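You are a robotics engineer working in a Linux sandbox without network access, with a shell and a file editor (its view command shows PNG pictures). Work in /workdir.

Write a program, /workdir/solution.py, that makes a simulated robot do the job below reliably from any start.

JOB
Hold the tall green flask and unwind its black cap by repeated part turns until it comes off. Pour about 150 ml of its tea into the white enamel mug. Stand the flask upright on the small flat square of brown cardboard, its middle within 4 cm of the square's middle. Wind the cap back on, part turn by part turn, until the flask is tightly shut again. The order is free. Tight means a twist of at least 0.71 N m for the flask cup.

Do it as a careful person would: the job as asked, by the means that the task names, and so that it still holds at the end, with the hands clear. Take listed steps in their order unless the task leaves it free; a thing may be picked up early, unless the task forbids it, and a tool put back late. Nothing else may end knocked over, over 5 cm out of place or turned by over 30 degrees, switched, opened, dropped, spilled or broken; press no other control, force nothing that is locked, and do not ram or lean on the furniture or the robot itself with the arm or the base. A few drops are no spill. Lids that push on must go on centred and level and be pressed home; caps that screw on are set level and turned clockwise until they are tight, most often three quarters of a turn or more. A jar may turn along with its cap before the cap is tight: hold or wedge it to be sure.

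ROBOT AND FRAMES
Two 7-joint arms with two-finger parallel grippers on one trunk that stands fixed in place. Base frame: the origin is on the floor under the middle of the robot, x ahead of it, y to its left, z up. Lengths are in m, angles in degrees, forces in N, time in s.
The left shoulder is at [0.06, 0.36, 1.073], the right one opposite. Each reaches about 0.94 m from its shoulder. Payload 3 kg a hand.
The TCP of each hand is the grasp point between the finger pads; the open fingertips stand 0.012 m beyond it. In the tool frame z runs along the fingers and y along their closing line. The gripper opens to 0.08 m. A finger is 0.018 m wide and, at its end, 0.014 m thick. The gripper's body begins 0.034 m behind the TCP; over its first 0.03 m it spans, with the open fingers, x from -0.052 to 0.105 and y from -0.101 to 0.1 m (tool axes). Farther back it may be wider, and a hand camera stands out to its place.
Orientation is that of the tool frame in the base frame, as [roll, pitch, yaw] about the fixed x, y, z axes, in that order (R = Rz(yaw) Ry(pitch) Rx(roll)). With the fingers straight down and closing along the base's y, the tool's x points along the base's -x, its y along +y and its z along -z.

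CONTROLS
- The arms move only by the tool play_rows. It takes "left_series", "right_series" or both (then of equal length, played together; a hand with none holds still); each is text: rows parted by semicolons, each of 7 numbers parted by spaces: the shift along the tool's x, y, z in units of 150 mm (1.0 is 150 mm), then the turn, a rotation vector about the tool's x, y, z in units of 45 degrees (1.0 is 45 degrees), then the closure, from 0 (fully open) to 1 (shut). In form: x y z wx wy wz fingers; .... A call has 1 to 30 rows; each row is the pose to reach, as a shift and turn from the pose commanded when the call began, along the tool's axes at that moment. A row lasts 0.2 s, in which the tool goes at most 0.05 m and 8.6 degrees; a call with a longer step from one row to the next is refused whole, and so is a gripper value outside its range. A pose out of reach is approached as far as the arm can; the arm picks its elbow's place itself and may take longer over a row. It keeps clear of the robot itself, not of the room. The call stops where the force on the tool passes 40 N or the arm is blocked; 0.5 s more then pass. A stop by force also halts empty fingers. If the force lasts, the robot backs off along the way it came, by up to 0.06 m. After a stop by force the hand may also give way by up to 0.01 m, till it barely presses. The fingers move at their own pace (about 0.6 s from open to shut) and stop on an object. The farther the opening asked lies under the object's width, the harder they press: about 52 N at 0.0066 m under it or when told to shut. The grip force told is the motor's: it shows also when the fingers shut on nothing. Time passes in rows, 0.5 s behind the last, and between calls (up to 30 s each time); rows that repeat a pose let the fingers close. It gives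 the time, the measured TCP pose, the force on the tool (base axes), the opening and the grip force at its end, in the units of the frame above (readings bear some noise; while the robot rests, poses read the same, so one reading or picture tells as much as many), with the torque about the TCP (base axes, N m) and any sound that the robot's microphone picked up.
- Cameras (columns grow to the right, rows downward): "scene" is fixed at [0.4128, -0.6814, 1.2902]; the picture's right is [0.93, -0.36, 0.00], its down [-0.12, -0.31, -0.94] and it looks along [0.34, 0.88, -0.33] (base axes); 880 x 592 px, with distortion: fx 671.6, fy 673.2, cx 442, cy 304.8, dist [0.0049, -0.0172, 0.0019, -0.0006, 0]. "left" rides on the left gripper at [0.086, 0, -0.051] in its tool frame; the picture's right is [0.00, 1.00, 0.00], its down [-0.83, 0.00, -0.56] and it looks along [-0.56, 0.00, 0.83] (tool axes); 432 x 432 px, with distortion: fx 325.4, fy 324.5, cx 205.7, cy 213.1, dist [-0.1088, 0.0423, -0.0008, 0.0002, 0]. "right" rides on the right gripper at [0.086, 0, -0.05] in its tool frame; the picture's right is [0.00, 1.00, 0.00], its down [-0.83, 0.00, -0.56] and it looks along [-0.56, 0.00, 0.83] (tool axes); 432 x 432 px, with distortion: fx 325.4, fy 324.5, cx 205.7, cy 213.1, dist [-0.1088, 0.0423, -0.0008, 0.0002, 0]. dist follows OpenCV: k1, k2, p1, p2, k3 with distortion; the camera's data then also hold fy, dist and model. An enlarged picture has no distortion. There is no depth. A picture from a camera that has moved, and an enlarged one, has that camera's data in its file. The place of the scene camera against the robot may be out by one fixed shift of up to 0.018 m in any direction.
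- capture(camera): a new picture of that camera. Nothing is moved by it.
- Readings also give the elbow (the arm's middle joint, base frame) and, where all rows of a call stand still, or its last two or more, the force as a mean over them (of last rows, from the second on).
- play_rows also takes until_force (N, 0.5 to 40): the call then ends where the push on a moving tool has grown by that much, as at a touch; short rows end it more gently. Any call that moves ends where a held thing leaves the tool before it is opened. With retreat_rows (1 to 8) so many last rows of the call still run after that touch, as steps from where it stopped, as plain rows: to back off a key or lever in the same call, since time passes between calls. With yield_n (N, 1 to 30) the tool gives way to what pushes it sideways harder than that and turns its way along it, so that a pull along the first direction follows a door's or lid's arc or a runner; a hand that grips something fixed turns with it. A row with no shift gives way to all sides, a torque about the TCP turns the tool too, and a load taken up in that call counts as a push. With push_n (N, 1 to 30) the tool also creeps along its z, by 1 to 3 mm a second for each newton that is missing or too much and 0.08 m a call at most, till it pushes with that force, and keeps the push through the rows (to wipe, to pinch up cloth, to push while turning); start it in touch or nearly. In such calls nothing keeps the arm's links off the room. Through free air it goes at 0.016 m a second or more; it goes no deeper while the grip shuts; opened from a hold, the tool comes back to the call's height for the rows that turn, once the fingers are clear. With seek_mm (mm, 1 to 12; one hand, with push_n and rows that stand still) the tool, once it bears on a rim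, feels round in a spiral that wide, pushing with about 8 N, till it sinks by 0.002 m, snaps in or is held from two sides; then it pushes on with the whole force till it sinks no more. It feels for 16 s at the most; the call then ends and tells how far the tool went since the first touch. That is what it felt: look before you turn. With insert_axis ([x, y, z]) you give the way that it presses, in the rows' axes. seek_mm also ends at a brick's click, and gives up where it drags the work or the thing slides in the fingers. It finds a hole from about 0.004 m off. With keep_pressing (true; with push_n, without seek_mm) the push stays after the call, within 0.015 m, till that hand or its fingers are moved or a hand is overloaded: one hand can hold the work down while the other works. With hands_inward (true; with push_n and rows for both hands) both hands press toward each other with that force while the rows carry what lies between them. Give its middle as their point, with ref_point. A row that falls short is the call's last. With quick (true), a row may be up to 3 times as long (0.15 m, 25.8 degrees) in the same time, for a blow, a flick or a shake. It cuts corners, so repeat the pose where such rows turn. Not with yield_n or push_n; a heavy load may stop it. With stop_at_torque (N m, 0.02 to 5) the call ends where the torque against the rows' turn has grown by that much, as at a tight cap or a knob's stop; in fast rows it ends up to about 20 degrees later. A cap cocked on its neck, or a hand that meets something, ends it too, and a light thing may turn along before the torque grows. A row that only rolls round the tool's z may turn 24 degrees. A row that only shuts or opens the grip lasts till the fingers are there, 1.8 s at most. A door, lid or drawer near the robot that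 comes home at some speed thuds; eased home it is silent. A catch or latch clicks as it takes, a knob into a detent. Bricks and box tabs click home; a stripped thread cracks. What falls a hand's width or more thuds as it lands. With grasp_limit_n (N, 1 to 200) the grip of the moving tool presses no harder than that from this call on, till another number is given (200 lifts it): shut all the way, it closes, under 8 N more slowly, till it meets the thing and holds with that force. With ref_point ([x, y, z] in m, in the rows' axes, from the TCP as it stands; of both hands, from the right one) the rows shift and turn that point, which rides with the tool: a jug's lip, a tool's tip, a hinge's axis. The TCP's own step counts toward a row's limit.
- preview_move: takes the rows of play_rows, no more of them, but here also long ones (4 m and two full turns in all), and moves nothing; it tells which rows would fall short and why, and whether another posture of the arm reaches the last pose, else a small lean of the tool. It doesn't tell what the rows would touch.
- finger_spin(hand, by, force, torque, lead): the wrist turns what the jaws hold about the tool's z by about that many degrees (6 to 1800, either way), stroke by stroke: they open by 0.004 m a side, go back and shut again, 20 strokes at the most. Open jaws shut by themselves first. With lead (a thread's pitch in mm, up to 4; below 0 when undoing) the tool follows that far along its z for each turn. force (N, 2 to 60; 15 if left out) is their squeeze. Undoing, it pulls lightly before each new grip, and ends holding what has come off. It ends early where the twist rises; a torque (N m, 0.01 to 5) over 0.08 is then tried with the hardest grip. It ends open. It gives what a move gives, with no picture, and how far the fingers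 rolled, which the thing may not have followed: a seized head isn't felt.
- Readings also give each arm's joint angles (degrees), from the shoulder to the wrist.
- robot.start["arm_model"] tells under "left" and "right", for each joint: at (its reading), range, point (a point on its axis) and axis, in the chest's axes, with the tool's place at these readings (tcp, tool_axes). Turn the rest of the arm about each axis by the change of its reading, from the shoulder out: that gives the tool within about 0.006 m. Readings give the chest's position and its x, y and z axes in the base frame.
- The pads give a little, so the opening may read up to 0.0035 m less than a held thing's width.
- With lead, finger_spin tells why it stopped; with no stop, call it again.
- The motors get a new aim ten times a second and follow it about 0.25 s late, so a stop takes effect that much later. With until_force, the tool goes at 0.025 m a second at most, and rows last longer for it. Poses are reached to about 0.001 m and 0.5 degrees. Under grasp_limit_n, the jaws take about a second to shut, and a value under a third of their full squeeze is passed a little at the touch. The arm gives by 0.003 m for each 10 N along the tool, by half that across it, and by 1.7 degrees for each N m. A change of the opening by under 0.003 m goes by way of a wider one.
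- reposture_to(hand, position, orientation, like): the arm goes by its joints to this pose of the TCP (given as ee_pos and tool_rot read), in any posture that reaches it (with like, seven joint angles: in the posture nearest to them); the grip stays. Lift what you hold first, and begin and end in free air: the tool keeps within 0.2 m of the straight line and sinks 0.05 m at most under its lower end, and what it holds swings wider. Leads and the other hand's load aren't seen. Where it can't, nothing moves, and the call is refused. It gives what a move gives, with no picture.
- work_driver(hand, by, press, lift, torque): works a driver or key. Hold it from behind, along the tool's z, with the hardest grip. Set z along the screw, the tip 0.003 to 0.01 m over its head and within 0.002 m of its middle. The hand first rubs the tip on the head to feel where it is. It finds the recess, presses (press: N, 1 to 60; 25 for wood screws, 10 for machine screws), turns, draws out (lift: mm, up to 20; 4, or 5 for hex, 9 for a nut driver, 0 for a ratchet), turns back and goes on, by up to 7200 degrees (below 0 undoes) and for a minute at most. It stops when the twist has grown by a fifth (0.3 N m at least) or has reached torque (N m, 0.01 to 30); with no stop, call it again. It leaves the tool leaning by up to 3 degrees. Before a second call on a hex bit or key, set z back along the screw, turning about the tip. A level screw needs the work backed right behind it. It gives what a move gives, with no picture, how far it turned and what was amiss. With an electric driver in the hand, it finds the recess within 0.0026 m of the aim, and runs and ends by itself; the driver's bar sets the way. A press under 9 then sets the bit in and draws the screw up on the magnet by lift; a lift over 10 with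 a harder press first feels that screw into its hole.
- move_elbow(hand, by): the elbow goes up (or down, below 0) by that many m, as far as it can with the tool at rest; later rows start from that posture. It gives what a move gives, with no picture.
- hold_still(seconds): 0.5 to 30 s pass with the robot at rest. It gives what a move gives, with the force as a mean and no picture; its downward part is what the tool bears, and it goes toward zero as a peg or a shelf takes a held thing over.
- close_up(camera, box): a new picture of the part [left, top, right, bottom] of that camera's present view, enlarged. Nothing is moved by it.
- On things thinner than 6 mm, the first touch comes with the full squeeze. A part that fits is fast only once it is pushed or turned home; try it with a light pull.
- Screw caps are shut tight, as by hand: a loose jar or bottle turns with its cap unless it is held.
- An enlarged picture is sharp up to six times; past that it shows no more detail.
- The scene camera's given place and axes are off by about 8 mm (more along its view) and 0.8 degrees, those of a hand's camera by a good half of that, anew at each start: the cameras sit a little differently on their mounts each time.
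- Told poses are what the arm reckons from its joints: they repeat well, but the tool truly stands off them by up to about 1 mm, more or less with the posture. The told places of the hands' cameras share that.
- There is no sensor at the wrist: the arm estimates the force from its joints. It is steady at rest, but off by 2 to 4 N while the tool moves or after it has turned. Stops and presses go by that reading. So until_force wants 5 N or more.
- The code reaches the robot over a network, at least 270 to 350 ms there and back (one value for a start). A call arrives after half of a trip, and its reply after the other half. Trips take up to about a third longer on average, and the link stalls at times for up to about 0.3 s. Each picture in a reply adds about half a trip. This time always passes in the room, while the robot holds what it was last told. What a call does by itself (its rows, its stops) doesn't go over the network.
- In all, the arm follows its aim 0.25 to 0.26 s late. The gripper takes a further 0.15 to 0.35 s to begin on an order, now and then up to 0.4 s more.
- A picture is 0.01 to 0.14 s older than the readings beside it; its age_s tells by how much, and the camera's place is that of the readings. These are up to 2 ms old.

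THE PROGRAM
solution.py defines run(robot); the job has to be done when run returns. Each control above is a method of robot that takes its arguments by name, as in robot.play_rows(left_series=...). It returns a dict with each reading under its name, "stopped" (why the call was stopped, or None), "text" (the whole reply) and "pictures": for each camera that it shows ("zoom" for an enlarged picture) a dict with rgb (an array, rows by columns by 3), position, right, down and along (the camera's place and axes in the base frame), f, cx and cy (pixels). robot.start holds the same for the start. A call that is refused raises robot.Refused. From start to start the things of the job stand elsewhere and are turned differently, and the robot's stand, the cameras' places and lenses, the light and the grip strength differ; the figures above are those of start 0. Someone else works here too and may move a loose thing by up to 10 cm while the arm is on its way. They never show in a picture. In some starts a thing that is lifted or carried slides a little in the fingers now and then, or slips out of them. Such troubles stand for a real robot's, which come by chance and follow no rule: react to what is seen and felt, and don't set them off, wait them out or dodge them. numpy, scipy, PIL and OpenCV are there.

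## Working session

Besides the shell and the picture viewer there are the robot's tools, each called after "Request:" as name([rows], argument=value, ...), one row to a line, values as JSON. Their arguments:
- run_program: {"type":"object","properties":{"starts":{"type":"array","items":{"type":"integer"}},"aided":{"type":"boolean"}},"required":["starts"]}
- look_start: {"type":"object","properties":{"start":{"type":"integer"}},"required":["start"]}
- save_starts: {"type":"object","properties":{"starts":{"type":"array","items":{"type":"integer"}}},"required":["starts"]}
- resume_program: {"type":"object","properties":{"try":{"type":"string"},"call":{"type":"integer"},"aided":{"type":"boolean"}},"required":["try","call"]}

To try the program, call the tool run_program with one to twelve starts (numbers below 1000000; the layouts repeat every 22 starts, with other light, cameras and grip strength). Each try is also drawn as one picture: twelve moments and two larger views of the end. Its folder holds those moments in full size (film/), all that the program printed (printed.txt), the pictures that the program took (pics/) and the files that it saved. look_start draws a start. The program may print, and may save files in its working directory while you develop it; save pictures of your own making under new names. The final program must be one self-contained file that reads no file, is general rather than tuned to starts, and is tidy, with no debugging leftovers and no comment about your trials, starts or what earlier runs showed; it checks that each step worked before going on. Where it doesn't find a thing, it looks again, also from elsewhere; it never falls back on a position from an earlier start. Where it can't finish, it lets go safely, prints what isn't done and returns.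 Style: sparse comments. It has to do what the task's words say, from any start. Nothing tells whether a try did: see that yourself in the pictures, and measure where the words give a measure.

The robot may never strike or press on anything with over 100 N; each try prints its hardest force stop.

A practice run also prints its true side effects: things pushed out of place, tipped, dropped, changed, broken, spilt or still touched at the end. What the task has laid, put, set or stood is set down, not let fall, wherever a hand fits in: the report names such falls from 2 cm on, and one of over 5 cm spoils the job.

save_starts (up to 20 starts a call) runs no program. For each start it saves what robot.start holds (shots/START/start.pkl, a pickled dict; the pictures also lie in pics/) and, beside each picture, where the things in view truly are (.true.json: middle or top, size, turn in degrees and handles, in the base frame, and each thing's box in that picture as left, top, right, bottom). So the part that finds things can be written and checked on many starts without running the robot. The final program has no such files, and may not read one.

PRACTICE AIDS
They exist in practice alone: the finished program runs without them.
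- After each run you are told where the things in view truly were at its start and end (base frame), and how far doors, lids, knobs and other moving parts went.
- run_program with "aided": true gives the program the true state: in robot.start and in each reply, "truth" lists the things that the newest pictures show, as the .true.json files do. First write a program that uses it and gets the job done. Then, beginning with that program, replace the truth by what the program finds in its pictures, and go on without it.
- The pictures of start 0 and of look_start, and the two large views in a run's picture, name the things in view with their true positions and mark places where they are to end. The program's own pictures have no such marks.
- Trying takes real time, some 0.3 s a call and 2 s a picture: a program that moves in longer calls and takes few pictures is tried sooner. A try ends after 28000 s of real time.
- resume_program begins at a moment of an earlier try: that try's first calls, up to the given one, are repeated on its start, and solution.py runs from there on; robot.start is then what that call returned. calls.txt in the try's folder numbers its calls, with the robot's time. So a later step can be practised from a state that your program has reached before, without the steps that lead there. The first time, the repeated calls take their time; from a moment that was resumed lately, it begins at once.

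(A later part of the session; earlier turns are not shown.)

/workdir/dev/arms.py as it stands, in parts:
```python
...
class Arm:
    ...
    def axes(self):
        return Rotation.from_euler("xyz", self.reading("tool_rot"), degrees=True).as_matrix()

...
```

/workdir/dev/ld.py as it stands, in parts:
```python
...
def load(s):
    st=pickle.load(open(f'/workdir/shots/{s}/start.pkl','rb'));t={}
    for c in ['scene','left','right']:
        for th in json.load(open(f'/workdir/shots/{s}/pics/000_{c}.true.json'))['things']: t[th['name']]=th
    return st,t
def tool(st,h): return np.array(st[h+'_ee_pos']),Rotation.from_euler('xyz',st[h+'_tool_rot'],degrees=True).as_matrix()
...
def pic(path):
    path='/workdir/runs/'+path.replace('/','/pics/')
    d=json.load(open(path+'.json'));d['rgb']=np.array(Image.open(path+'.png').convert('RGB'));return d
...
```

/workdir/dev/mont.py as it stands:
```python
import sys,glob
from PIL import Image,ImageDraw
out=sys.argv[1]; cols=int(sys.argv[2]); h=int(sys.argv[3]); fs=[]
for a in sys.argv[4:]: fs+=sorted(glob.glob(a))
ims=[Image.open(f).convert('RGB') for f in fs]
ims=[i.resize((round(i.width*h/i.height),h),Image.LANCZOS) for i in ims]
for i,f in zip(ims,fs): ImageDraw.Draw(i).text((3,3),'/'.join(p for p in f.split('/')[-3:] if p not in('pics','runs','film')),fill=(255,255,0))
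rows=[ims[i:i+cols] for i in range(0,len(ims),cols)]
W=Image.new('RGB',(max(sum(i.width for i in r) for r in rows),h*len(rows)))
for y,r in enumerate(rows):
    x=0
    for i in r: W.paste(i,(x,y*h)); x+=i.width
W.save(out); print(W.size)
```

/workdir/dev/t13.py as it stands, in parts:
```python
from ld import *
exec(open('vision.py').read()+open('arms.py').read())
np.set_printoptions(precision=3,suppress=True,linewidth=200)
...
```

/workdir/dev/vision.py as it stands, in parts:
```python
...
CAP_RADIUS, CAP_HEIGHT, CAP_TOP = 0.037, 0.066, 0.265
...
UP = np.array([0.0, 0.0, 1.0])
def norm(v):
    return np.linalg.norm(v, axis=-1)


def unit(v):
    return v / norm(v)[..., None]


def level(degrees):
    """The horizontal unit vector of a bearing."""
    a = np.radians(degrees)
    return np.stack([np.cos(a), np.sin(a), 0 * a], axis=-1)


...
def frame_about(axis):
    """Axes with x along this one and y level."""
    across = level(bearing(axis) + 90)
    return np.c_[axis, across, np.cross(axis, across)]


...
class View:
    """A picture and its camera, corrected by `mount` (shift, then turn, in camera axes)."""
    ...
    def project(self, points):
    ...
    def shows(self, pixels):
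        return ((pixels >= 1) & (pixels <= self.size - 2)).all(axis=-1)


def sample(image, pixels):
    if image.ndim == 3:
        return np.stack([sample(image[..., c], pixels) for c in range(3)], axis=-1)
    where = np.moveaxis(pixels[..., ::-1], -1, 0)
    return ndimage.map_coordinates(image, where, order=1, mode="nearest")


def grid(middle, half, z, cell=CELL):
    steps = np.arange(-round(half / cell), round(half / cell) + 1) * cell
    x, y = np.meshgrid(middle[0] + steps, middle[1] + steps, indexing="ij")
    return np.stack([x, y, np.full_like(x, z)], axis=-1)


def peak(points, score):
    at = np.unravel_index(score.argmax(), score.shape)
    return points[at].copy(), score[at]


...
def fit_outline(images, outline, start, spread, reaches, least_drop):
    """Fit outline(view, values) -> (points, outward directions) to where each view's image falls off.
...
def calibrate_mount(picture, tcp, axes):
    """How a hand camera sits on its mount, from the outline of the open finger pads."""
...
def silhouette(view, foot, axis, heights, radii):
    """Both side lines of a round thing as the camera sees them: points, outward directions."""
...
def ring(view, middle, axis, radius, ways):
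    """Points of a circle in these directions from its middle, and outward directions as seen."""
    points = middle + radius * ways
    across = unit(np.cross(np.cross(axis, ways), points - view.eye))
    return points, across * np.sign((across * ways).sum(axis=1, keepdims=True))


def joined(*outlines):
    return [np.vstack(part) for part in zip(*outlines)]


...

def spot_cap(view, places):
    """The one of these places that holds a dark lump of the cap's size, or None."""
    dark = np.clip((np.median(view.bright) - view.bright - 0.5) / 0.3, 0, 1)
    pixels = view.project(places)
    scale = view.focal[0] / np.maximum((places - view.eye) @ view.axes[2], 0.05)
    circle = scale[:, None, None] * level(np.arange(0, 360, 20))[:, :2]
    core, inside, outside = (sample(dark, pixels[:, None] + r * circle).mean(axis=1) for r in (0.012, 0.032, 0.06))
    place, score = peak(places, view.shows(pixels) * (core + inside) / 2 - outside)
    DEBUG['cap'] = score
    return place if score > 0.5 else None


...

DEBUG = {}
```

Request:
run_program(starts=[0,1,2,3,4,5,6,8,10,12], aided=true)

```text
start 0: the program ran to its end; ended at 122 s after 68 calls; force stops 0; side effects: none; picture: runs/020_start0/film.png
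truly, at the start (base frame, m): vacuum flask middle [0.843, 0.012, 0.926], turned -85.0 degrees; enamel mug middle [0.863, -0.085, 0.841], turned 0.0 degrees; cardboard scrap middle [0.708, -0.076, 0.802], turned -62.0 degrees; flask cup middle [0.843, 0.012, 1.032], turned -85.0 degrees
truly, at the end (base frame, m): vacuum flask middle [0.705, -0.075, 0.93], turned -82.0 degrees; enamel mug middle [0.863, -0.085, 0.841], turned -1.0 degrees; cardboard scrap middle [0.709, -0.076, 0.802], turned -62.0 degrees; grey tongue panel middle [0.749, -0.19, 0.801], its own corners [[0.82, -0.216, 0.801], [0.82, -0.164, 0.801], [0.691, -0.156, 0.801], [0.691, -0.224, 0.801]], 100% lying open; grey tongue panel middle [0.75, -0.285, 0.801], its own corners [[0.822, -0.304, 0.801], [0.817, -0.252, 0.801], [0.688, -0.258, 0.801], [0.695, -0.325, 0.801]], 100% lying open; grey tongue panel middle [0.75, -0.38, 0.801], its own corners [[0.824, -0.391, 0.801], [0.813, -0.34, 0.801], [0.685, -0.36, 0.801], [0.699, -0.425, 0.801]], 100% lying open; lot card middle [0.91, -0.15, 0.8], turned -90.0 degrees; open plastic bag middle [0.827, 0.217, 0.824]; kitchen scale tare button middle [0.724, 0.375, 0.819], slid to -0.0 (shut 0.0, open 0.002); right top drawer middle [0.835, -0.33, 0.664], slid to 0.0 (shut 0.0, open 0.33); rubber stamp middle [1.03, -0.195, 0.839], turned -90.0 degrees; ink pad middle [1.01, -0.31, 0.808], turned 0.0 degrees
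truly, parts that move: middle top drawer slides from 0 (shut) to 330 (open) mm: 0 at the start, 0 to 0 on the way, 0 at the end; right top drawer slides from 0 (shut) to 330 (open) mm: 0 at the start, 0 to 0 on the way, 0 at the end; kitchen scale tare button slides from 0 (shut) to 2 (open) mm: -0 at the start, -0 to -0 on the way, -0 at the end

start 1: the program ran to its end; ended at 130 s after 73 calls; force stops 0; side effects: none; picture: runs/020_start1/film.png
truly, at the start (base frame, m): vacuum flask middle [0.633, -0.114, 0.926], turned 175.0 degrees; enamel mug middle [0.813, -0.135, 0.841], turned 0.0 degrees; cardboard scrap middle [0.858, -0.018, 0.802], turned 8.0 degrees; flask cup middle [0.633, -0.114, 1.032], turned 175.0 degrees
truly, at the end (base frame, m): vacuum flask middle [0.856, -0.019, 0.93], turned -178.0 degrees; enamel mug middle [0.813, -0.135, 0.841], turned 0.0 degrees; cardboard scrap middle [0.858, -0.018, 0.802], turned 7.0 degrees; lot card middle [0.86, -0.2, 0.8], turned -90.0 degrees; grey tongue panel middle [0.699, -0.24, 0.801], its own corners [[0.77, -0.266, 0.801], [0.77, -0.214, 0.801], [0.641, -0.206, 0.801], [0.641, -0.274, 0.801]], 100% lying open; flask cup middle [0.947, -0.15, 0.839], turned 37.0 degrees; grey tongue panel middle [0.7, -0.335, 0.801], its own corners [[0.772, -0.354, 0.801], [0.767, -0.302, 0.801], [0.638, -0.308, 0.801], [0.645, -0.375, 0.801]], 100% lying open; rubber stamp middle [0.98, -0.245, 0.839], turned -90.0 degrees; open plastic bag middle [0.777, 0.167, 0.824]; grey tongue panel middle [0.7, -0.43, 0.801], its own corners [[0.774, -0.441, 0.801], [0.763, -0.39, 0.801], [0.635, -0.41, 0.801], [0.649, -0.475, 0.801]], 100% lying open; ink pad middle [0.96, -0.36,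 0.808], turned 0.0 degrees; kitchen scale middle [0.76, 0.38, 0.809], turned -90.0 degrees; middle top drawer middle [0.784, 0.04, 0.664], slid to 0.0 (shut 0.0, open 0.33); clipboard middle [1.07, -0.04, 0.809], turned 0.0 degrees; right top drawer middle [0.785, -0.38, 0.664], slid to 0.0 (shut 0.0, open 0.33); marker pen middle [1.0, 0.2, 0.809], turned 80.0 degrees
truly, parts that move: right top drawer slides from 0 (shut) to 330 (open) mm: 0 at the start, 0 to 0 on the way, 0 at the end; middle top drawer slides from 0 (shut) to 330 (open) mm: 0 at the start, 0 to 0 on the way, 0 at the end; kitchen scale tare button slides from 0 (shut) to 2 (open) mm: -0 at the start, -0 to -0 on the way, -0 at the end

start 2: the program ran to its end; ended at 121 s after 70 calls; force stops 0; side effects: flask/cap on the floor; picture: runs/020_start2/film.png
truly, at the start (base frame, m): vacuum flask middle [0.837, -0.026, 0.926], turned -177.0 degrees; enamel mug middle [0.813, -0.135, 0.841], turned 0.0 degrees; cardboard scrap middle [0.665, -0.103, 0.802], turned 130.0 degrees; flask cup middle [0.837, -0.026, 1.032], turned -177.0 degrees; kitchen scale tare button middle [0.674, 0.325, 0.819], slid to -0.0 (shut 0.0, open 0.002); open plastic bag middle [0.777, 0.167, 0.824]
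truly, at the end (base frame, m): vacuum flask middle [0.667, -0.103, 0.93], turned -174.0 degrees; enamel mug middle [0.813, -0.135, 0.841], turned 0.0 degrees; cardboard scrap middle [0.666, -0.103, 0.802], turned 130.0 degrees; grey tongue panel middle [0.699, -0.24, 0.801], its own corners [[0.77, -0.266, 0.801], [0.77, -0.214, 0.801], [0.641, -0.206, 0.801], [0.641, -0.274, 0.801]], 100% lying open; grey tongue panel middle [0.7, -0.335, 0.801], its own corners [[0.772, -0.354, 0.801], [0.767, -0.302, 0.801], [0.638, -0.308, 0.801], [0.645, -0.375, 0.801]], 100% lying open; grey tongue panel middle [0.7, -0.43, 0.801], its own corners [[0.774, -0.441, 0.801], [0.763, -0.39, 0.801], [0.635, -0.41, 0.801], [0.649, -0.475, 0.801]], 100% lying open; lot card middle [0.86, -0.2, 0.8], turned -90.0 degrees; kitchen scale tare button middle [0.674, 0.325, 0.819], slid to -0.0 (shut 0.0, open 0.002); open plastic bag middle [0.782, 0.189, 0.821]; right top drawer middle [0.785, -0.38, 0.664], slid to 0.0 (shut 0.0, open 0.33); rubber stamp middle [0.98, -0.245, 0.839], turned -90.0 degrees; ink pad middle [0.96, -0.36, 0.808], turned 0.0 degrees
truly, parts that move: kitchen scale tare button slides from 0 (shut) to 2 (open) mm: -0 at the start, -0 to -0 on the way, -0 at the end; middle top drawer slides from 0 (shut) to 330 (open) mm: 0 at the start, 0 to 0 on the way, 0 at the end; right top drawer slides from 0 (shut) to 330 (open) mm: 0 at the start, 0 to 0 on the way, 0 at the end

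start 3: the program ran to its end; ended at 143 s after 80 calls; force stops 0; side effects: none; picture: runs/020_start3/film.png
truly, at the start (base frame, m): vacuum flask middle [0.854, 0.015, 0.926], turned -96.0 degrees; enamel mug middle [0.863, -0.135, 0.841], turned 0.0 degrees; cardboard scrap middle [0.695, -0.079, 0.802], turned 151.0 degrees; flask cup middle [0.854, 0.015, 1.032], turned -96.0 degrees; kitchen scale tare button middle [0.724, 0.325, 0.819], slid to -0.0 (shut 0.0, open 0.002); open plastic bag middle [0.827, 0.167, 0.824]
truly, at the end (base frame, m): vacuum flask middle [0.694, -0.077, 0.93], turned -93.0 degrees; enamel mug middle [0.863, -0.135, 0.841], turned 0.0 degrees; cardboard scrap middle [0.702, -0.081, 0.802], turned 151.0 degrees; grey tongue panel middle [0.749, -0.24, 0.801], its own corners [[0.82, -0.266, 0.801], [0.82, -0.214, 0.801], [0.691, -0.206, 0.801], [0.691, -0.274, 0.801]], 100% lying open; grey tongue panel middle [0.75, -0.335, 0.801], its own corners [[0.822, -0.354, 0.801], [0.817, -0.302, 0.801], [0.688, -0.308, 0.801], [0.695, -0.375, 0.801]], 100% lying open; grey tongue panel middle [0.75, -0.43, 0.801], its own corners [[0.824, -0.441, 0.801], [0.813, -0.39, 0.801], [0.685, -0.41, 0.801], [0.699, -0.475, 0.801]], 100% lying open; lot card middle [0.91, -0.2, 0.8], turned -90.0 degrees; flask cup middle [0.832, 0.032, 0.833], turned -54.0 degrees; kitchen scale tare button middle [0.724, 0.325, 0.819], slid to -0.0 (shut 0.0, open 0.002); open plastic bag middle [0.827, 0.169, 0.824]; right top drawer middle [0.835, -0.38, 0.664], slid to 0.0 (shut 0.0, open 0.33); rubber stamp middle [1.03, -0.245, 0.839], turned -90.0 degrees
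truly, parts that move: kitchen scale tare button slides from 0 (shut) to 2 (open) mm: -0 at the start, -0 to -0 on the way, -0 at the end; middle top drawer slides from 0 (shut) to 330 (open) mm: 0 at the start, 0 to 0 on the way, 0 at the end; right top drawer slides from 0 (shut) to 330 (open) mm: 0 at the start, 0 to 0 on the way, 0 at the end

start 4: the program ran to its end; ended at 253 s after 132 calls; force stops 0; side effects: none; picture: runs/020_start4/film.png
truly, at the start (base frame, m): vacuum flask middle [0.775, -0.006, 0.926], turned -35.0 degrees; enamel mug middle [0.763, -0.135, 0.841], turned 0.0 degrees; cardboard scrap middle [0.596, -0.115, 0.802], turned 151.0 degrees; flask cup middle [0.775, -0.006, 1.032], turned -36.0 degrees; open plastic bag middle [0.727, 0.167, 0.824]
truly, at the end (base frame, m): vacuum flask middle [0.598, -0.116, 0.93], turned -42.0 degrees; enamel mug middle [0.763, -0.135, 0.841], turned 0.0 degrees; cardboard scrap middle [0.6, -0.114, 0.802], turned 149.0 degrees; flask cup middle [0.598, -0.116, 1.036], turned 136.0 degrees; grey tongue panel middle [0.649, -0.24, 0.801], its own corners [[0.72, -0.266, 0.801], [0.72, -0.214, 0.801], [0.591, -0.206, 0.801], [0.591, -0.274, 0.801]], 100% lying open; grey tongue panel middle [0.65, -0.335, 0.801], its own corners [[0.722, -0.354, 0.801], [0.717, -0.302, 0.801], [0.588, -0.308, 0.801], [0.595, -0.375, 0.801]], 100% lying open; grey tongue panel middle [0.65, -0.43, 0.801], its own corners [[0.724, -0.441, 0.801], [0.713, -0.39, 0.801], [0.585, -0.41, 0.801], [0.599, -0.475, 0.801]], 100% lying open; lot card middle [0.81, -0.2, 0.8], turned -90.0 degrees; right top drawer middle [0.735, -0.38, 0.664], slid to 0.0 (shut 0.0, open 0.33); kitchen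 scale tare button middle [0.624, 0.325, 0.819], slid to -0.0 (shut 0.0, open 0.002); open plastic bag middle [0.727, 0.167, 0.823]; rubber stamp middle [0.93, -0.245, 0.839], turned -90.0 degrees; ink pad middle [0.91, -0.36, 0.808], turned 0.0 degrees
truly, parts that move: middle top drawer slides from 0 (shut) to 330 (open) mm: 0 at the start, 0 to 0 on the way, 0 at the end; right top drawer slides from 0 (shut) to 330 (open) mm: 0 at the start, 0 to 0 on the way, 0 at the end; kitchen scale tare button slides from 0 (shut) to 2 (open) mm: -0 at the start, -0 to -0 on the way, -0 at the end

start 5: the program ran to its end; ended at 116 s after 68 calls; force stops 0; side effects: flask/cap on the floor; picture: runs/020_start5/film.png
truly, at the start (base frame, m): vacuum flask middle [0.749, -0.032, 0.926], turned -79.0 degrees; enamel mug middle [0.763, -0.185, 0.841], turned 0.0 degrees; cardboard scrap middle [0.624, -0.145, 0.802], turned 42.0 degrees; flask cup middle [0.749, -0.032, 1.032], turned -80.0 degrees; grey tongue panel middle [0.649, -0.29, 0.801], its own corners [[0.72, -0.316, 0.801], [0.72, -0.264, 0.801], [0.591, -0.256, 0.801], [0.591, -0.324, 0.801]], 100% lying open; grey tongue panel middle [0.65, -0.385, 0.801], its own corners [[0.722, -0.404, 0.801], [0.717, -0.352, 0.801], [0.588, -0.358, 0.801], [0.595, -0.425, 0.801]], 100% lying open; grey tongue panel middle [0.65, -0.48, 0.801], its own corners [[0.724, -0.491, 0.801], [0.713, -0.44, 0.801], [0.585, -0.46, 0.801], [0.599, -0.525, 0.801]], 100% lying open; lot card middle [0.81, -0.25, 0.8], turned -90.0 degrees
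truly, at the end (base frame, m): vacuum flask middle [0.625, -0.142, 0.93], turned -83.0 degrees; enamel mug middle [0.763, -0.185, 0.841], turned 0.0 degrees; cardboard scrap middle [0.627, -0.144, 0.802], turned 42.0 degrees; grey tongue panel middle [0.649, -0.29, 0.801], its own corners [[0.72, -0.316, 0.801], [0.72, -0.264, 0.801], [0.591, -0.256, 0.801], [0.591, -0.324, 0.801]], 100% lying open; grey tongue panel middle [0.65, -0.385, 0.801], its own corners [[0.722, -0.404, 0.801], [0.717, -0.352, 0.801], [0.588, -0.358, 0.801], [0.595, -0.425, 0.801]], 100% lying open; grey tongue panel middle [0.65, -0.48, 0.801], its own corners [[0.724, -0.491, 0.801], [0.713, -0.44, 0.801], [0.585, -0.46, 0.801], [0.599, -0.525, 0.801]], 100% lying open; lot card middle [0.81, -0.25, 0.8], turned -90.0 degrees; kitchen scale tare button middle [0.624, 0.275, 0.819], slid to -0.0 (shut 0.0, open 0.002); open plastic bag middle [0.727, 0.117, 0.824]; right top drawer middle [0.735, -0.43, 0.664], slid to 0.0 (shut 0.0, open 0.33); rubber stamp middle [0.93, -0.295, 0.839], turned -90.0 degrees; ink pad middle [0.91, -0.41, 0.808], turned 0.0 degrees; kitchen scale middle [0.71, 0.33, 0.809], turned -90.0 degrees
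truly, parts that move: middle top drawer slides from 0 (shut) to 330 (open) mm: 0 at the start, 0 to 0 on the way, 0 at the end; right top drawer slides from 0 (shut) to 330 (open) mm: 0 at the start, 0 to 0 on the way, 0 at the end; kitchen scale tare button slides from 0 (shut) to 2 (open) mm: -0 at the start, -0 to -0 on the way, -0 at the end

start 6: the program ran to its end; ended at 132 s after 68 calls; force stops 0; side effects: none; picture: runs/020_start6/film.png
truly, at the start (base frame, m): vacuum flask middle [0.9, -0.005, 0.926], turned 133.0 degrees; enamel mug middle [0.863, -0.135, 0.841], turned 0.0 degrees; cardboard scrap middle [0.771, -0.019, 0.802], turned 145.0 degrees
truly, at the end (base frame, m): vacuum flask middle [0.766, -0.018, 0.93], turned 144.0 degrees; enamel mug middle [0.863, -0.135, 0.841], turned 0.0 degrees; cardboard scrap middle [0.771, -0.019, 0.802], turned 145.0 degrees; grey tongue panel middle [0.749, -0.24, 0.801], its own corners [[0.82, -0.266, 0.801], [0.82, -0.214, 0.801], [0.691, -0.206, 0.801], [0.691, -0.274, 0.801]], 100% lying open; grey tongue panel middle [0.75, -0.335, 0.801], its own corners [[0.822, -0.354, 0.801], [0.817, -0.302, 0.801], [0.688, -0.308, 0.801], [0.695, -0.375, 0.801]], 100% lying open; lot card middle [0.91, -0.2, 0.8], turned -90.0 degrees; flask cup middle [0.823, 0.097, 0.834], turned 128.0 degrees; grey tongue panel middle [0.75, -0.43, 0.801], its own corners [[0.824, -0.441, 0.801], [0.813, -0.39, 0.801], [0.685, -0.41, 0.801], [0.699, -0.475, 0.801]], 100% lying open; kitchen scale tare button middle [0.724, 0.325, 0.819], slid to -0.0 (shut 0.0, open 0.002); open plastic bag middle [0.829, 0.164, 0.822]; middle top drawer middle [0.834, 0.04, 0.664], slid to 0.0 (shut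 0.0, open 0.33); kitchen scale middle [0.81, 0.38, 0.809], turned -90.0 degrees; ink pad middle [1.01, -0.36, 0.808], turned 0.0 degrees
truly, parts that move: middle top drawer slides from 0 (shut) to 330 (open) mm: 0 at the start, 0 to 0 on the way, 0 at the end; right top drawer slides from 0 (shut) to 330 (open) mm: 0 at the start, 0 to 0 on the way, 0 at the end; kitchen scale tare button slides from 0 (shut) to 2 (open) mm: -0 at the start, -0 to -0 on the way, -0 at the end

start 8: the program ran to its end; ended at 194 s after 105 calls; force stops 0; side effects: none; picture: runs/020_start8/film.png
truly, at the start (base frame, m): vacuum flask middle [0.774, -0.071, 0.926], turned -76.0 degrees; enamel mug middle [0.763, -0.185, 0.841], turned 0.0 degrees; cardboard scrap middle [0.608, -0.143, 0.802], turned 23.0 degrees; flask cup middle [0.774, -0.071, 1.032], turned -76.0 degrees
truly, at the end (base frame, m): vacuum flask middle [0.608, -0.138, 0.93], turned -72.0 degrees; enamel mug middle [0.763, -0.185, 0.841], turned 0.0 degrees; cardboard scrap middle [0.612, -0.145, 0.802], turned 24.0 degrees; flask cup middle [0.608, -0.138, 1.036], turned 22.0 degrees; grey tongue panel middle [0.649, -0.29, 0.801], its own corners [[0.72, -0.316, 0.801], [0.72, -0.264, 0.801], [0.591, -0.256, 0.801], [0.591, -0.324, 0.801]], 100% lying open; grey tongue panel middle [0.65, -0.385, 0.801], its own corners [[0.722, -0.404, 0.801], [0.717, -0.352, 0.801], [0.588, -0.358, 0.801], [0.595, -0.425, 0.801]], 100% lying open; lot card middle [0.81, -0.25, 0.8], turned -90.0 degrees; kitchen scale tare button middle [0.624, 0.275, 0.819], slid to -0.0 (shut 0.0, open 0.002); open plastic bag middle [0.728, 0.131, 0.82]; right top drawer middle [0.735, -0.43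, 0.664], slid to 0.0 (shut 0.0, open 0.33); rubber stamp middle [0.93, -0.295, 0.839], turned -90.0 degrees
truly, parts that move: middle top drawer slides from 0 (shut) to 330 (open) mm: 0 at the start, 0 to 0 on the way, 0 at the end; right top drawer slides from 0 (shut) to 330 (open) mm: 0 at the start, 0 to 0 on the way, 0 at the end; kitchen scale tare button slides from 0 (shut) to 2 (open) mm: -0 at the start, -0 to -0 on the way, -0 at the end; left top drawer slides from 0 (shut) to 330 (open) mm: 0 at the start, 0 to 0 on the way, 0 at the end

start 10: the program ran to its end; ended at 115 s after 64 calls; force stops 0; side effects: none; picture: runs/020_start10/film.png
truly, at the start (base frame, m): vacuum flask middle [0.779, -0.022, 0.926], turned -38.0 degrees; enamel mug middle [0.813, -0.135, 0.841], turned 0.0 degrees; cardboard scrap middle [0.654, -0.049, 0.802], turned -16.0 degrees; flask cup middle [0.779, -0.022, 1.032], turned -38.0 degrees; kitchen scale tare button middle [0.674, 0.325, 0.819], slid to -0.0 (shut 0.0, open 0.002)
truly, at the end (base frame, m): vacuum flask middle [0.658, -0.052, 0.93], turned -34.0 degrees; enamel mug middle [0.813, -0.135, 0.841], turned 0.0 degrees; cardboard scrap middle [0.654, -0.047, 0.802], turned -16.0 degrees; grey tongue panel middle [0.699, -0.24, 0.801], its own corners [[0.77, -0.266, 0.801], [0.77, -0.214, 0.801], [0.641, -0.206, 0.801], [0.641, -0.274, 0.801]], 100% lying open; grey tongue panel middle [0.7, -0.335, 0.801], its own corners [[0.772, -0.354, 0.801], [0.767, -0.302, 0.801], [0.638, -0.308, 0.801], [0.645, -0.375, 0.801]], 100% lying open; flask cup middle [0.689, 0.033, 0.837], turned -37.0 degrees; grey tongue panel middle [0.7, -0.43, 0.801], its own corners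 [[0.774, -0.441, 0.801], [0.763, -0.39, 0.801], [0.635, -0.41, 0.801], [0.649, -0.475, 0.801]], 100% lying open; lot card middle [0.86, -0.2, 0.8], turned -90.0 degrees; kitchen scale tare button middle [0.674, 0.325, 0.819], slid to -0.0 (shut 0.0, open 0.002); open plastic bag middle [0.777, 0.167, 0.824]; right top drawer middle [0.785, -0.38, 0.664], slid to 0.0 (shut 0.0, open 0.33); middle top drawer middle [0.784, 0.04, 0.664], slid to 0.0 (shut 0.0, open 0.33); kitchen scale middle [0.76, 0.38, 0.809], turned -90.0 degrees
truly, parts that move: kitchen scale tare button slides from 0 (shut) to 2 (open) mm: -0 at the start, -0 to -0 on the way, -0 at the end; middle top drawer slides from 0 (shut) to 330 (open) mm: 0 at the start, 0 to 0 on the way, 0 at the end; right top drawer slides from 0 (shut) to 330 (open) mm: 0 at the start, 0 to 0 on the way, 0 at the end

start 12: the program ran to its end; ended at 119 s after 66 calls; force stops 0; side effects: none; picture: runs/020_start12/film.png
truly, at the start (base frame, m): vacuum flask middle [0.729, -0.058, 0.926], turned -15.0 degrees; enamel mug middle [0.763, -0.185, 0.841], turned 0.0 degrees; cardboard scrap middle [0.591, -0.118, 0.802], turned -116.0 degrees; flask cup middle [0.729, -0.058, 1.032], turned -15.0 degrees; kitchen scale tare button middle [0.624, 0.275, 0.819], slid to -0.0 (shut 0.0, open 0.002); open plastic bag middle [0.727, 0.117, 0.824]; kitchen scale middle [0.71, 0.33, 0.809], turned -90.0 degrees
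truly, at the end (base frame, m): vacuum flask middle [0.591, -0.118, 0.93], turned -13.0 degrees; enamel mug middle [0.763, -0.185, 0.841], turned 0.0 degrees; cardboard scrap middle [0.592, -0.119, 0.802], turned -116.0 degrees; grey tongue panel middle [0.649, -0.29, 0.801], its own corners [[0.72, -0.316, 0.801], [0.72, -0.264, 0.801], [0.591, -0.256, 0.801], [0.591, -0.324, 0.801]], 100% lying open; grey tongue panel middle [0.65, -0.385, 0.801], its own corners [[0.722, -0.404, 0.801], [0.717, -0.352, 0.801], [0.588, -0.358, 0.801], [0.595, -0.425, 0.801]], 100% lying open; flask cup middle [0.656, -0.045, 0.833], turned -92.0 degrees; grey tongue panel middle [0.65, -0.48, 0.801], its own corners [[0.724, -0.491, 0.801], [0.713, -0.44, 0.801], [0.585, -0.46, 0.801], [0.599, -0.525, 0.801]], 100% lying open; lot card middle [0.81, -0.25, 0.8], turned -90.0 degrees; kitchen scale tare button middle [0.624, 0.275, 0.819], slid to -0.0 (shut 0.0, open 0.002); open plastic bag middle [0.727, 0.117, 0.824]; right top drawer middle [0.735, -0.43, 0.664], slid to 0.0 (shut 0.0, open 0.33)
truly, parts that move: kitchen scale tare button slides from 0 (shut) to 2 (open) mm: -0 at the start, -0 to -0 on the way, -0 at the end; middle top drawer slides from 0 (shut) to 330 (open) mm: 0 at the start, 0 to 0 on the way, 0 at the end; right top drawer slides from 0 (shut) to 330 (open) mm: 0 at the start, 0 to 0 on the way, 0 at the end
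```

```bash
cd /workdir && cat > dev/cp.sh <<'E'
# cap recovery log
for r in "$@"; do echo "== $r"; sed -n '/DROP ROW/,$p' /workdir/runs/$r/printed.txt | grep -E '^## (DROP|cap|grasp|SETB|seated|STEP)|TRUE flask cup|Error|^Not' | awk '/TRUE/{t=$0;next} {if(t&&/STEP (fetch|seat|lay)/)print t; t=""; print}' | sed -E 's/^## STEP ([a-z_]*).*/>\1/; s/ +/ /g; s/^## //; s/TRUE flask cup/T/; s/(\.[0-9]{3})[0-9]/\1/g' | cut -c1-${W:-120} | awk '!s[$0]++' | head -${N:-30} | tr '\n' '|'; echo; done
E
sh dev/cp.sh $(cd runs; ls -d 020_*)
```

```text
== 020_start0
DROP ROW 3|SETBACK _drop practice drop|>fetch_cap|capspot [ 1.149 -0.091 0.835] 0.919|SETBACK fetch_cap the left arm stopped short (out of reach)|capspot [ 1.149 -0.091 0.835] 0.932|capspot [ 1.149 -0.091 0.835] 0.927|>stand|Not done: the flask is not tightly shut.|
== 020_start1
DROP ROW 5|SETBACK _drop practice drop|>fetch_cap|capspot [ 0.952 -0.158 0.835 ] 0.944|SETBACK fetch_cap the left arm stopped short (out of reach)|capspot [ 0.952 -0.158 0.835 ] 0.940|capspot [ 0.952 -0.158 0.835 ] 0.945|capspot [ 0.952 -0.158 0.835 ] 0.952|>stand|Not done: the flask is not tightly shut.|
== 020_start10
DROP ROW 3|SETBACK _drop practice drop|>fetch_cap|capspot [0.683 0.018 0.835] 0.876|SETBACK fetch_cap the left arm stopped short (out of reach)|capspot [0.683 0.018 0.835] 0.869|capspot [0.683 0.018 0.835] 0.858|capspot [0.683 0.018 0.835] 0.887|>stand|Not done: the flask is not tightly shut.|
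== 020_start12
DROP ROW 3|SETBACK _drop practice drop|>fetch_cap|capspot [ 0.645 -0.038 0.835] 0.856|SETBACK fetch_cap the left arm stopped short (out of reach)|capspot [ 0.645 -0.038 0.835] 0.895|capspot [ 0.665 -0.053 0.835] 0.852|capspot [ 0.645 -0.038 0.835] 0.886|>stand|Not done: the flask is not tightly shut.|
== 020_start2
DROP ROW 1|SETBACK _drop practice drop|>fetch_cap|capspot [ 0.946 -0.299 0.835] 0.623|SETBACK fetch_cap the left arm stopped short (out of reach)|capspot [ 0.941 -0.299 0.835] 0.631|capspot [ 0.941 -0.299 0.835] 0.637|capspot [ 0.941 -0.299 0.835] 0.656|>stand|Not done: the flask is not tightly shut.|
== 020_start3
DROP ROW 3|SETBACK _drop practice drop|>fetch_cap|capspot [0.839 0.022 0.835] 0.973|capfit [0.838 0.036 0.829] [-0.034 0.017 0.999] [0.3, 0.29, 0.27, 0.21, 0.22, 0.2, 0.26]|capspot [0.729 0.422 0.835] 0.627|capfit [0.739 0.421 0.819] [-0.014 0.999 0.001] [0.19, 0.25, 0.19, 0.19, 0.16, 0.26, 0.19]|capspot [ 0.589 -0.578 0.835] 0.717|SETBACK fetch_cap the left arm stopped short (out of reach)|capspot [ 1.129 -0.438 0.835] 0.579|capspot [ 1.119 -0.433 0.835] 0.588|capspot [ 1.129 -0.438 0.835] 0.591|>stand|Not done: the flask is not tightly shut.|
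== 020_start4
DROP ROW 4|SETBACK _drop practice drop|>fetch_cap|capspot [0.686 0.07 0.835] 0.990|capfit [0.693 0.067 0.832] [-0.738 0.673 -0.008 ] [0.31, 0.28, 0.15, 0.18, 0.24, 0.47, 0.44]|cap [0.693 0.067 0.832] [ 0.738 -0.673 0.008 ] -0.614|grasp 0 -90 0.456 227.631 23|capfit [0.695 0.064 0.829] [ 0.810 -0.586 0.008 ] [0.79]| T [0.694, 0.064, 1.154] -128.0 90 inhand [16.7 -1.3 2.9]|>seat_cap|seated 0.052|seated 0.002|>tighten|>stand|
== 020_start5
DROP ROW 0|SETBACK _drop practice drop|>fetch_cap|capspot [ 1.044 -0.521 0.835] 0.665|SETBACK fetch_cap the left arm stopped short (out of reach)|capspot [ 1.039 -0.526 0.835] 0.662|capspot [ 1.039 -0.526 0.835] 0.673|>stand|Not done: the flask is not tightly shut.|
== 020_start6
DROP ROW 4|SETBACK _drop practice drop|>fetch_cap|capspot [0.839 0.088 0.835] 0.991|capfit [0.826 0.095 0.832] [-0.738 0.674 0.011] [0.28, 0.23, 0.23, 0.17, 0.21, 0.27, 0.4]|capspot [ 0.954 -0.267 0.835] 0.680|SETBACK fetch_cap the left arm stopped short (out of reach)|capspot [ 0.949 -0.267 0.835] 0.684|capspot [ 0.959 -0.267 0.835] 0.658|capspot [ 0.959 -0.272 0.835] 0.645|>stand|Not done: the flask is not tightly shut.|
== 020_start8
DROP ROW 2|SETBACK _drop practice drop|>fetch_cap|capspot [0.685 0.133 0.835] 0.957|capfit [0.687 0.141 0.830] [-0.610 0.792 0.000] [0.35, 0.26, 0.19, 0.24, 0.3, 0.39, 0.45]|cap [0.687 0.141 0.830] [ 0.610 -0.792 -0.000] -1.247|grasp 0 -90 0.050 217.607 25|capfit [0.683 0.135 0.831] [ 0.609 -0.793 -0.001] [0.74]| T [0.686, 0.135, 1.152] 38.0 88 inhand [14.5 0.1 7.3]|>seat_cap|seated 0.000|>tighten|>stand|
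```

```bash
cd /workdir && for s in 10 12; do sed -n '/DROP ROW/,$p' runs/020_start$s/printed.txt | grep -E '^[0-9]+ play|TEXT|capspot' | head -8 | cut -c1-330; done; rm -f pics/a.png; python3 dev/mont.py pics/a.png 4 420 $(for s in 3 4 6 8; do ls runs/020_start$s/pics/*zoom*.png | head -2; done); ls runs/020_start4/pics | tail -32 | grep png | tr '\n' ' '
```

```text
39 play_ro  L t71.7 [0.6983,0.0081,1.1396] [162.5,4.6,60.8] F[-0.1,-2.2,0.1] T[0.19,0.14,0.12] gap 0.0800 0 q[10,22,21,85,-4,56,-88] | R F[0.1,-1.0,-4.1] T[-0.23,-0.05,-0.08] 0.0729
      TEXT heard: thud
41 play_ro  L t75.8 [0.5912,0.2501,1.237] [-180.0,-0.1,153.9] F[0.4,-1.4,3.0] T[0.62,-0.05,-0.07] gap 0.0800 0 q[3,-3,9,98,0,85,-15] | R F[-0.3,-0.4,-3.6] T[-0.14,0.02,-0.06] 0.0729
## capspot [0.683 0.018 0.835] 0.8766
43 play_ro  L t80.0 [0.4938,-0.1221,1.1622] [144.3,-8.7,125.2] F[-0.7,0.6,1.8] T[0.19,0.31,0.06] gap 0.0800 0 q[36,24,30,79,-46,96,9] | R F[0.9,0.9,-4.5] T[0.04,-0.13,-0.03] 0.0729
      TEXT left hand out of reach, approached as far as the arm can: row 10 (row 10: the arm would meet the other arm; short by 0.033 m and 4.0 degrees)
45 play_ro  L t83.2 [0.5918,0.2503,1.2372] [-179.9,0.2,153.4] F[-0.1,-0.5,1.6] T[0.46,-0.03,-0.15] gap 0.0800 0 q[3,-3,9,98,1,85,-15] | R F[-0.3,-0.2,-2.6] T[-0.1,0.24,-0.05] 0.0729
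## capspot [0.683 0.018 0.835] 0.869
41 play_ro  L t77.1 [0.6366,-0.0499,1.138] [162.9,4.5,59.1] F[-0.7,-2.5,1.0] T[0.22,0.01,-0.11] gap 0.0800 0 q[18,18,19,91,-4,54,-83] | R F[-0.8,-0.8,-0.9] T[-0.25,0.28,-0.12] 0.0725
      TEXT heard: thud
43 play_ro  L t81.1 [0.5618,0.2104,1.2152] [-179.7,0.0,150.3] F[-0.7,-0.2,1.6] T[0.11,-0.2,0.22] gap 0.0800 0 q[9,-7,7,105,1,82,-14] | R F[0.1,0.8,-2.3] T[-0.25,0.16,0.0] 0.0725
## capspot [ 0.645 -0.038  0.835] 0.8563
45 play_ro  L t84.6 [0.4534,-0.1301,1.1634] [147.0,-7.7,122.4] F[0.1,0.7,1.3] T[-0.14,-0.04,0.07] gap 0.0800 0 q[36,19,31,84,-41,92,10] | R F[-1.4,0.9,-2.9] T[-0.19,0.25,-0.05] 0.0725
      TEXT left hand out of reach, approached as far as the arm can: row 9 (row 9: the arm would meet the other arm; short by 0.023 m and 3.0 degrees)
47 play_ro  L t87.8 [0.5628,0.2102,1.2152] [-179.9,0.3,149.6] F[-0.1,0.0,0.3] T[0.13,-0.05,0.22] gap 0.0800 0 q[8,-7,8,105,1,81,-15] | R F[-2.5,0.8,-5.1] T[-0.02,0.25,-0.16] 0.0725
## capspot [ 0.645 -0.038  0.835] 0.8953
(1680, 840)
077_right.png 080_left.png 082_zoom.png 085_zoom.png 089_left.png 095_right.png 102_right.png 105_right.png 108_right.png 111_right.png 122_right.png 124_right.png 156_left.png 157_right.png 163_right.png 164_left.png 
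```

View /workdir/pics/a.png

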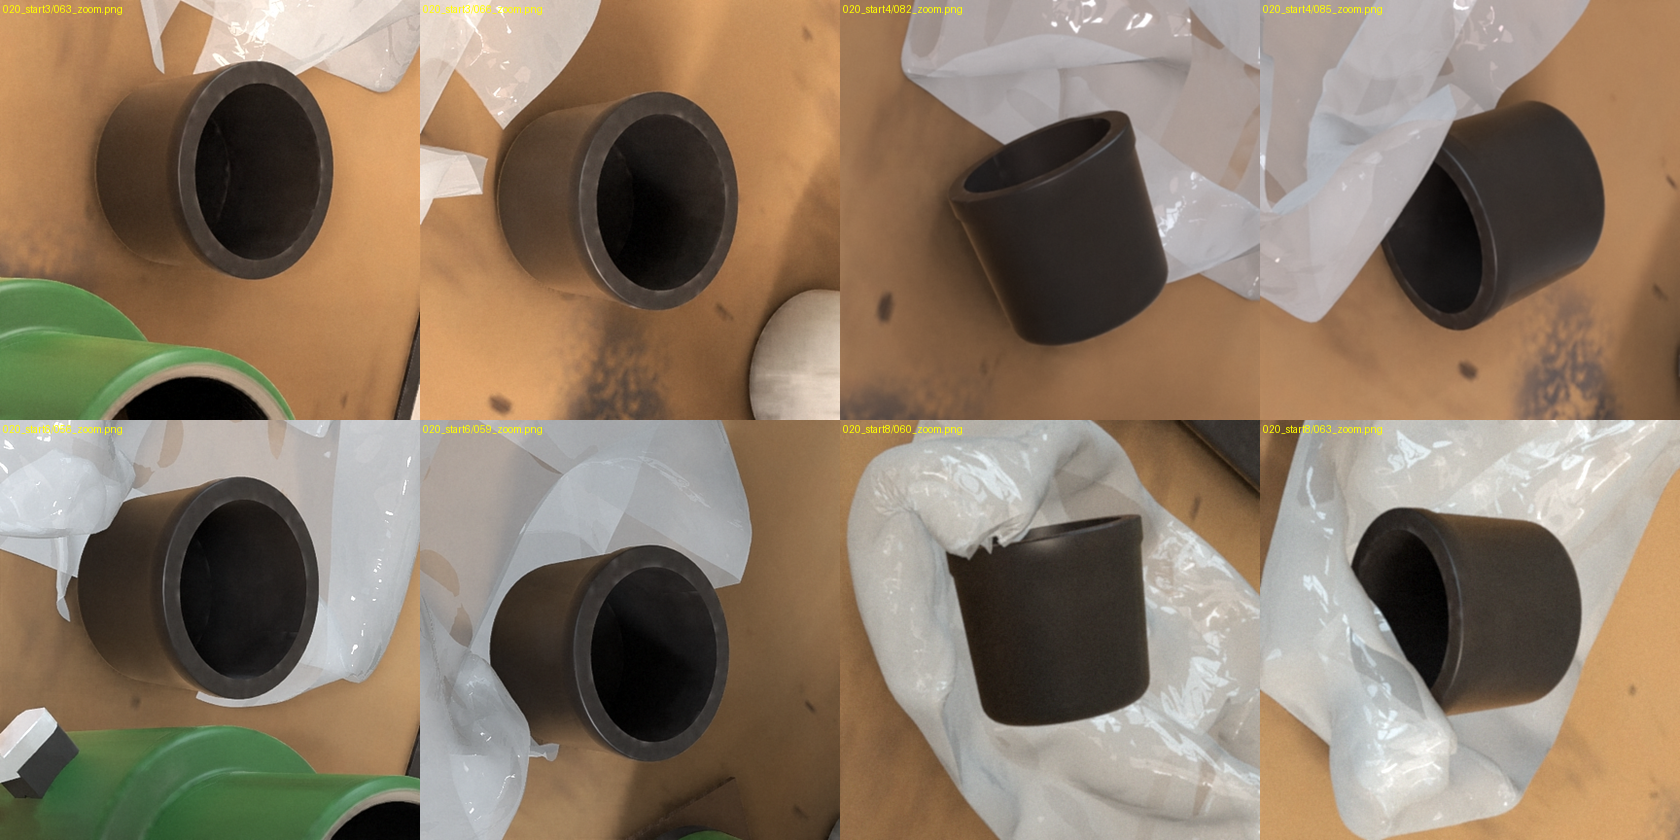

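```bash
cd /workdir/dev && python3 - <<'E'
v=open('vision.py').read()
a=v.index('def spot_cap('); b=v.index('DEBUG = {}')
v=v[:a]+'''def spot_cap(view, places, least):
    """The one of these places that holds a dark lump of the cap's size, or None."""
    dark = np.clip((np.median(view.bright) - view.bright - 0.5) / 0.3, 0, 1)
    pixels = view.project(places)
    scale = view.focal[0] / np.maximum((places - view.eye) @ view.axes[2], 0.05)
    circle = scale[:, None, None] * level(np.arange(0, 360, 20))[:, :2]
    core, inside, outside = (sample(dark, pixels[:, None] + r * circle).mean(axis=1) for r in (0.012, 0.036, 0.056))
    place, score = peak(places, view.shows(pixels) * (core + inside) / 2 - outside)
    DEBUG['cap'] = score
    return place if score > least else None


def cap_outline(view, values):
    middle, axis = values[:3], unit(values[3:])
    across = unit(np.cross(axis, view.eye - middle))
    near = level(np.arange(-72, 73, 8))[:, :2] @ [np.cross(across, axis), across]
    parts = [silhouette(view, middle, axis, np.linspace(-0.024, 0.024, 12), CAP_RADIUS - 0.001)]
    for end in np.outer([-1, 1], axis) * (CAP_HEIGHT / 2 - 0.001):
        facing = np.sign((view.eye - middle - end) @ end)
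        parts.append(ring(view, middle + end, axis, CAP_RADIUS - 0.0015, -facing * near))
    return joined(*parts)


def fit_cap(views, middle, axes):
    """The loose cap's middle and its axis toward the closed end, tried from each of these axes; or None."""
    pixels = views[0].focal[0] / norm(middle - views[0].eye)
    reaches = [round(reach * pixels) for reach in (0.016, 0.012, 0.007, 0.004)]
    fits = [fit_outline({view: -view.bright for view in views}, cap_outline, [*middle, *axis],
                        [0.02] * 3 + [0.3] * 3, reaches, 0.15) for axis in axes]
    values, share = max(fits, key=lambda fit: fit[1])
    middle, axis = values[:3], unit(values[3:])
    DEBUG['capfit'] = middle, axis, [round(float(f[1]), 2) for f in fits]
    if share < 0.5:
        return None
    facing, view, way = max(((unit(view.eye - middle - CAP_HEIGHT / 2 * way) @ way, view, way)
                             for view in views for way in (axis, -axis)), key=lambda end: end[0])
    circle = level(np.arange(0, 360, 10))[:, :2] @ frame_about(axis)[:, 1:].T
    hollow, rim = (np.median(sample(view.bright, view.project(middle + CAP_HEIGHT / 2 * way + radius * circle)))
                   for radius in (0.018, 0.032))
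    DEBUG['capfit'] += round(float(facing), 2), round(float(hollow - rim), 2)
    return middle, axis if facing < 0.15 else way * np.sign(hollow - rim + 0.3)


'''+v[b:]
open('vision.py','w').write(v)
E
cat > t14.py <<'E'
from ld import *
import sys,time
exec(open('vision.py').read()+open('arms.py').read())
np.set_printoptions(precision=3,suppress=True,linewidth=200)
cal=pickle.load(open('cal.pkl','rb'))
def half(p):
    p=dict(p); p['rgb']=cv2.resize(p['rgb'],None,fx=.5,fy=.5,interpolation=cv2.INTER_AREA)
    for k in ('f','fy'): 
        if p.get(k): p[k]/=2
    for k in ('cx','cy'): p[k]=(p[k]+.5)/2-.5
    return p
tiles=[]
for s,mid in ((3,[0.839,0.022]),(4,[0.686,0.07]),(6,[0.839,0.088]),(8,[0.685,0.133])):
    st,t=load(s); m,_=calibrate_mount(st['pictures']['left'],*tool(st,'left'))
    zs=sorted(os.path.basename(p)[:-4] for p in glob.glob(f'../runs/020_start{s}/pics/*_zoom.png'))
    ls=[n for n in sorted(os.path.basename(p)[:-4] for p in glob.glob(f'../runs/020_start{s}/pics/*_left.png')) if n<zs[0]]
    wide=View(pic(f'020_start{s}/{ls[-1]}'),m)
    mid=spot_cap(wide,grid(mid,.3,.835,.005).reshape(-1,3),0.5); print(mid,DEBUG['cap'])
    views=[View(half(pic(f'020_start{s}/{n}')),m) for n in zs[:2]]
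    for vs in (views,views[:1],views[1:]):
        t0=time.time(); r=fit_cap(vs,mid,[UP,*level(np.arange(0,180,30))]); print(s,len(vs),*DEBUG['capfit'],r and r[1],round(time.time()-t0,1))
        if len(vs)==2:
          for v in vs:
            im=cv2.resize(v.rgb.astype(np.uint8),None,fx=2,fy=2)
            for p in v.project(cap_outline(v,np.r_[DEBUG['capfit'][0],DEBUG['capfit'][1]])[0]): cv2.circle(im,tuple(int(x*2+1) for x in p),1,(0,255,0),-1)
            tiles.append(cv2.resize(im,(400,400)))
    if s==3:
        views=[View(half(pic(f'020_start{s}/{n}')),m) for n in zs[2:4]]
        fit_cap(views,np.array([0.729,0.422,0.835]),[UP,*level(np.arange(0,180,30))]); print('decoy',*DEBUG['capfit'])
print(views[0].size)
Image.fromarray(np.vstack([np.hstack(tiles[:4]),np.hstack(tiles[4:])])).save('../pics/a.png')
E
python3 t14.py; for s in 3 4 6 8; do sed -n '/DROP ROW/,/## grasp/p' ../runs/020_start$s/printed.txt | grep 'TRUE flask cup' | tail -1; done
```

```text
[0.839 0.027 0.835] 0.88127637
3 2 [0.838 0.037 0.829] [ 0.876  0.478 -0.061] [0.44, 0.41, 0.52, 0.3, 0.32, 0.35, 0.35] 0.6 -0.16 [-0.876 -0.478  0.061] 2.0
3 1 [0.852 0.04  0.831] [-0.71  -0.005  0.705] [0.69, 0.69, 0.71, 0.39, 0.5, 0.32, 0.76] 0.97 -0.74 [ 0.71   0.005 -0.705] 1.1
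3 1 [0.858 0.011 0.823] [ 0.441 -0.513 -0.737] [0.63, 0.68, 0.34, 0.42, 0.47, 0.66, 0.68] 1.0 -0.97 [ 0.441 -0.513 -0.737] 1.0
decoy [0.74  0.429 0.817] [ 0.952 -0.116  0.285] [0.28, 0.33, 0.25, 0.31, 0.28, 0.29, 0.23]
[0.686 0.065 0.835] 0.9055278
4 2 [0.694 0.067 0.832] [-0.766  0.642 -0.024] [0.44, 0.46, 0.35, 0.29, 0.24, 0.48, 0.54] 0.54 -0.54 [ 0.766 -0.642  0.024] 1.8
4 1 [0.709 0.073 0.815] [-0.814  0.58   0.033] [0.74, 0.56, 0.45, 0.23, 0.68, 0.76, 0.95] 0.29 -0.49 [ 0.814 -0.58  -0.033] 1.0
4 1 [0.698 0.061 0.822] [-0.806  0.589  0.058] [0.66, 0.55, 0.58, 0.35, 0.4, 0.81, 0.79] 0.59 -0.61 [ 0.806 -0.589 -0.058] 0.7
[0.829 0.088 0.835] 0.8981431
6 2 [0.826 0.099 0.835] [0.017 0.119 0.993] [0.56, 0.48, 0.45, 0.52, 0.34, 0.48, 0.5] 0.83 -1.15 [-0.017 -0.119 -0.993] 2.1
6 1 [0.826 0.1   0.834] [-0.076 -0.032  0.997] [0.66, 0.56, 0.61, 0.61, 0.47, 0.23, 0.31] 0.82 -0.81 [ 0.076  0.032 -0.997] 0.9
6 1 [0.868 0.045 0.771] [ 0.629 -0.368 -0.685] [0.61, 0.68, 0.45, 0.56, 0.52, 0.66, 0.65] 0.94 -0.88 [ 0.629 -0.368 -0.685] 1.0
[0.69  0.138 0.835] 0.82122475
8 2 [0.688 0.139 0.831] [-0.56   0.819 -0.121] [0.5, 0.41, 0.44, 0.42, 0.57, 0.65, 0.65] 0.46 -0.56 [ 0.56  -0.819  0.121] 1.6
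8 1 [0.683 0.139 0.836] [-0.596  0.8   -0.064] [0.53, 0.58, 0.68, 0.58, 0.74, 0.65, 0.73] -0.0 -0.46 [-0.596  0.8   -0.064] 0.9
8 1 [0.705 0.119 0.811] [-0.362  0.33   0.872] [0.81, 0.35, 0.44, 0.56, 0.58, 0.81, 0.81] 0.98 0.01 [-0.362  0.33   0.872] 0.9
[216 216]
      TRUE flask cup [0.832, 0.032, 0.833] -54.0 180 
      TRUE flask cup [0.695, 0.065, 0.837] -128.0 90 
      TRUE flask cup [0.823, 0.097, 0.834] 128.0 179 
      TRUE flask cup [0.685, 0.135, 0.837] 37.0 90 
```

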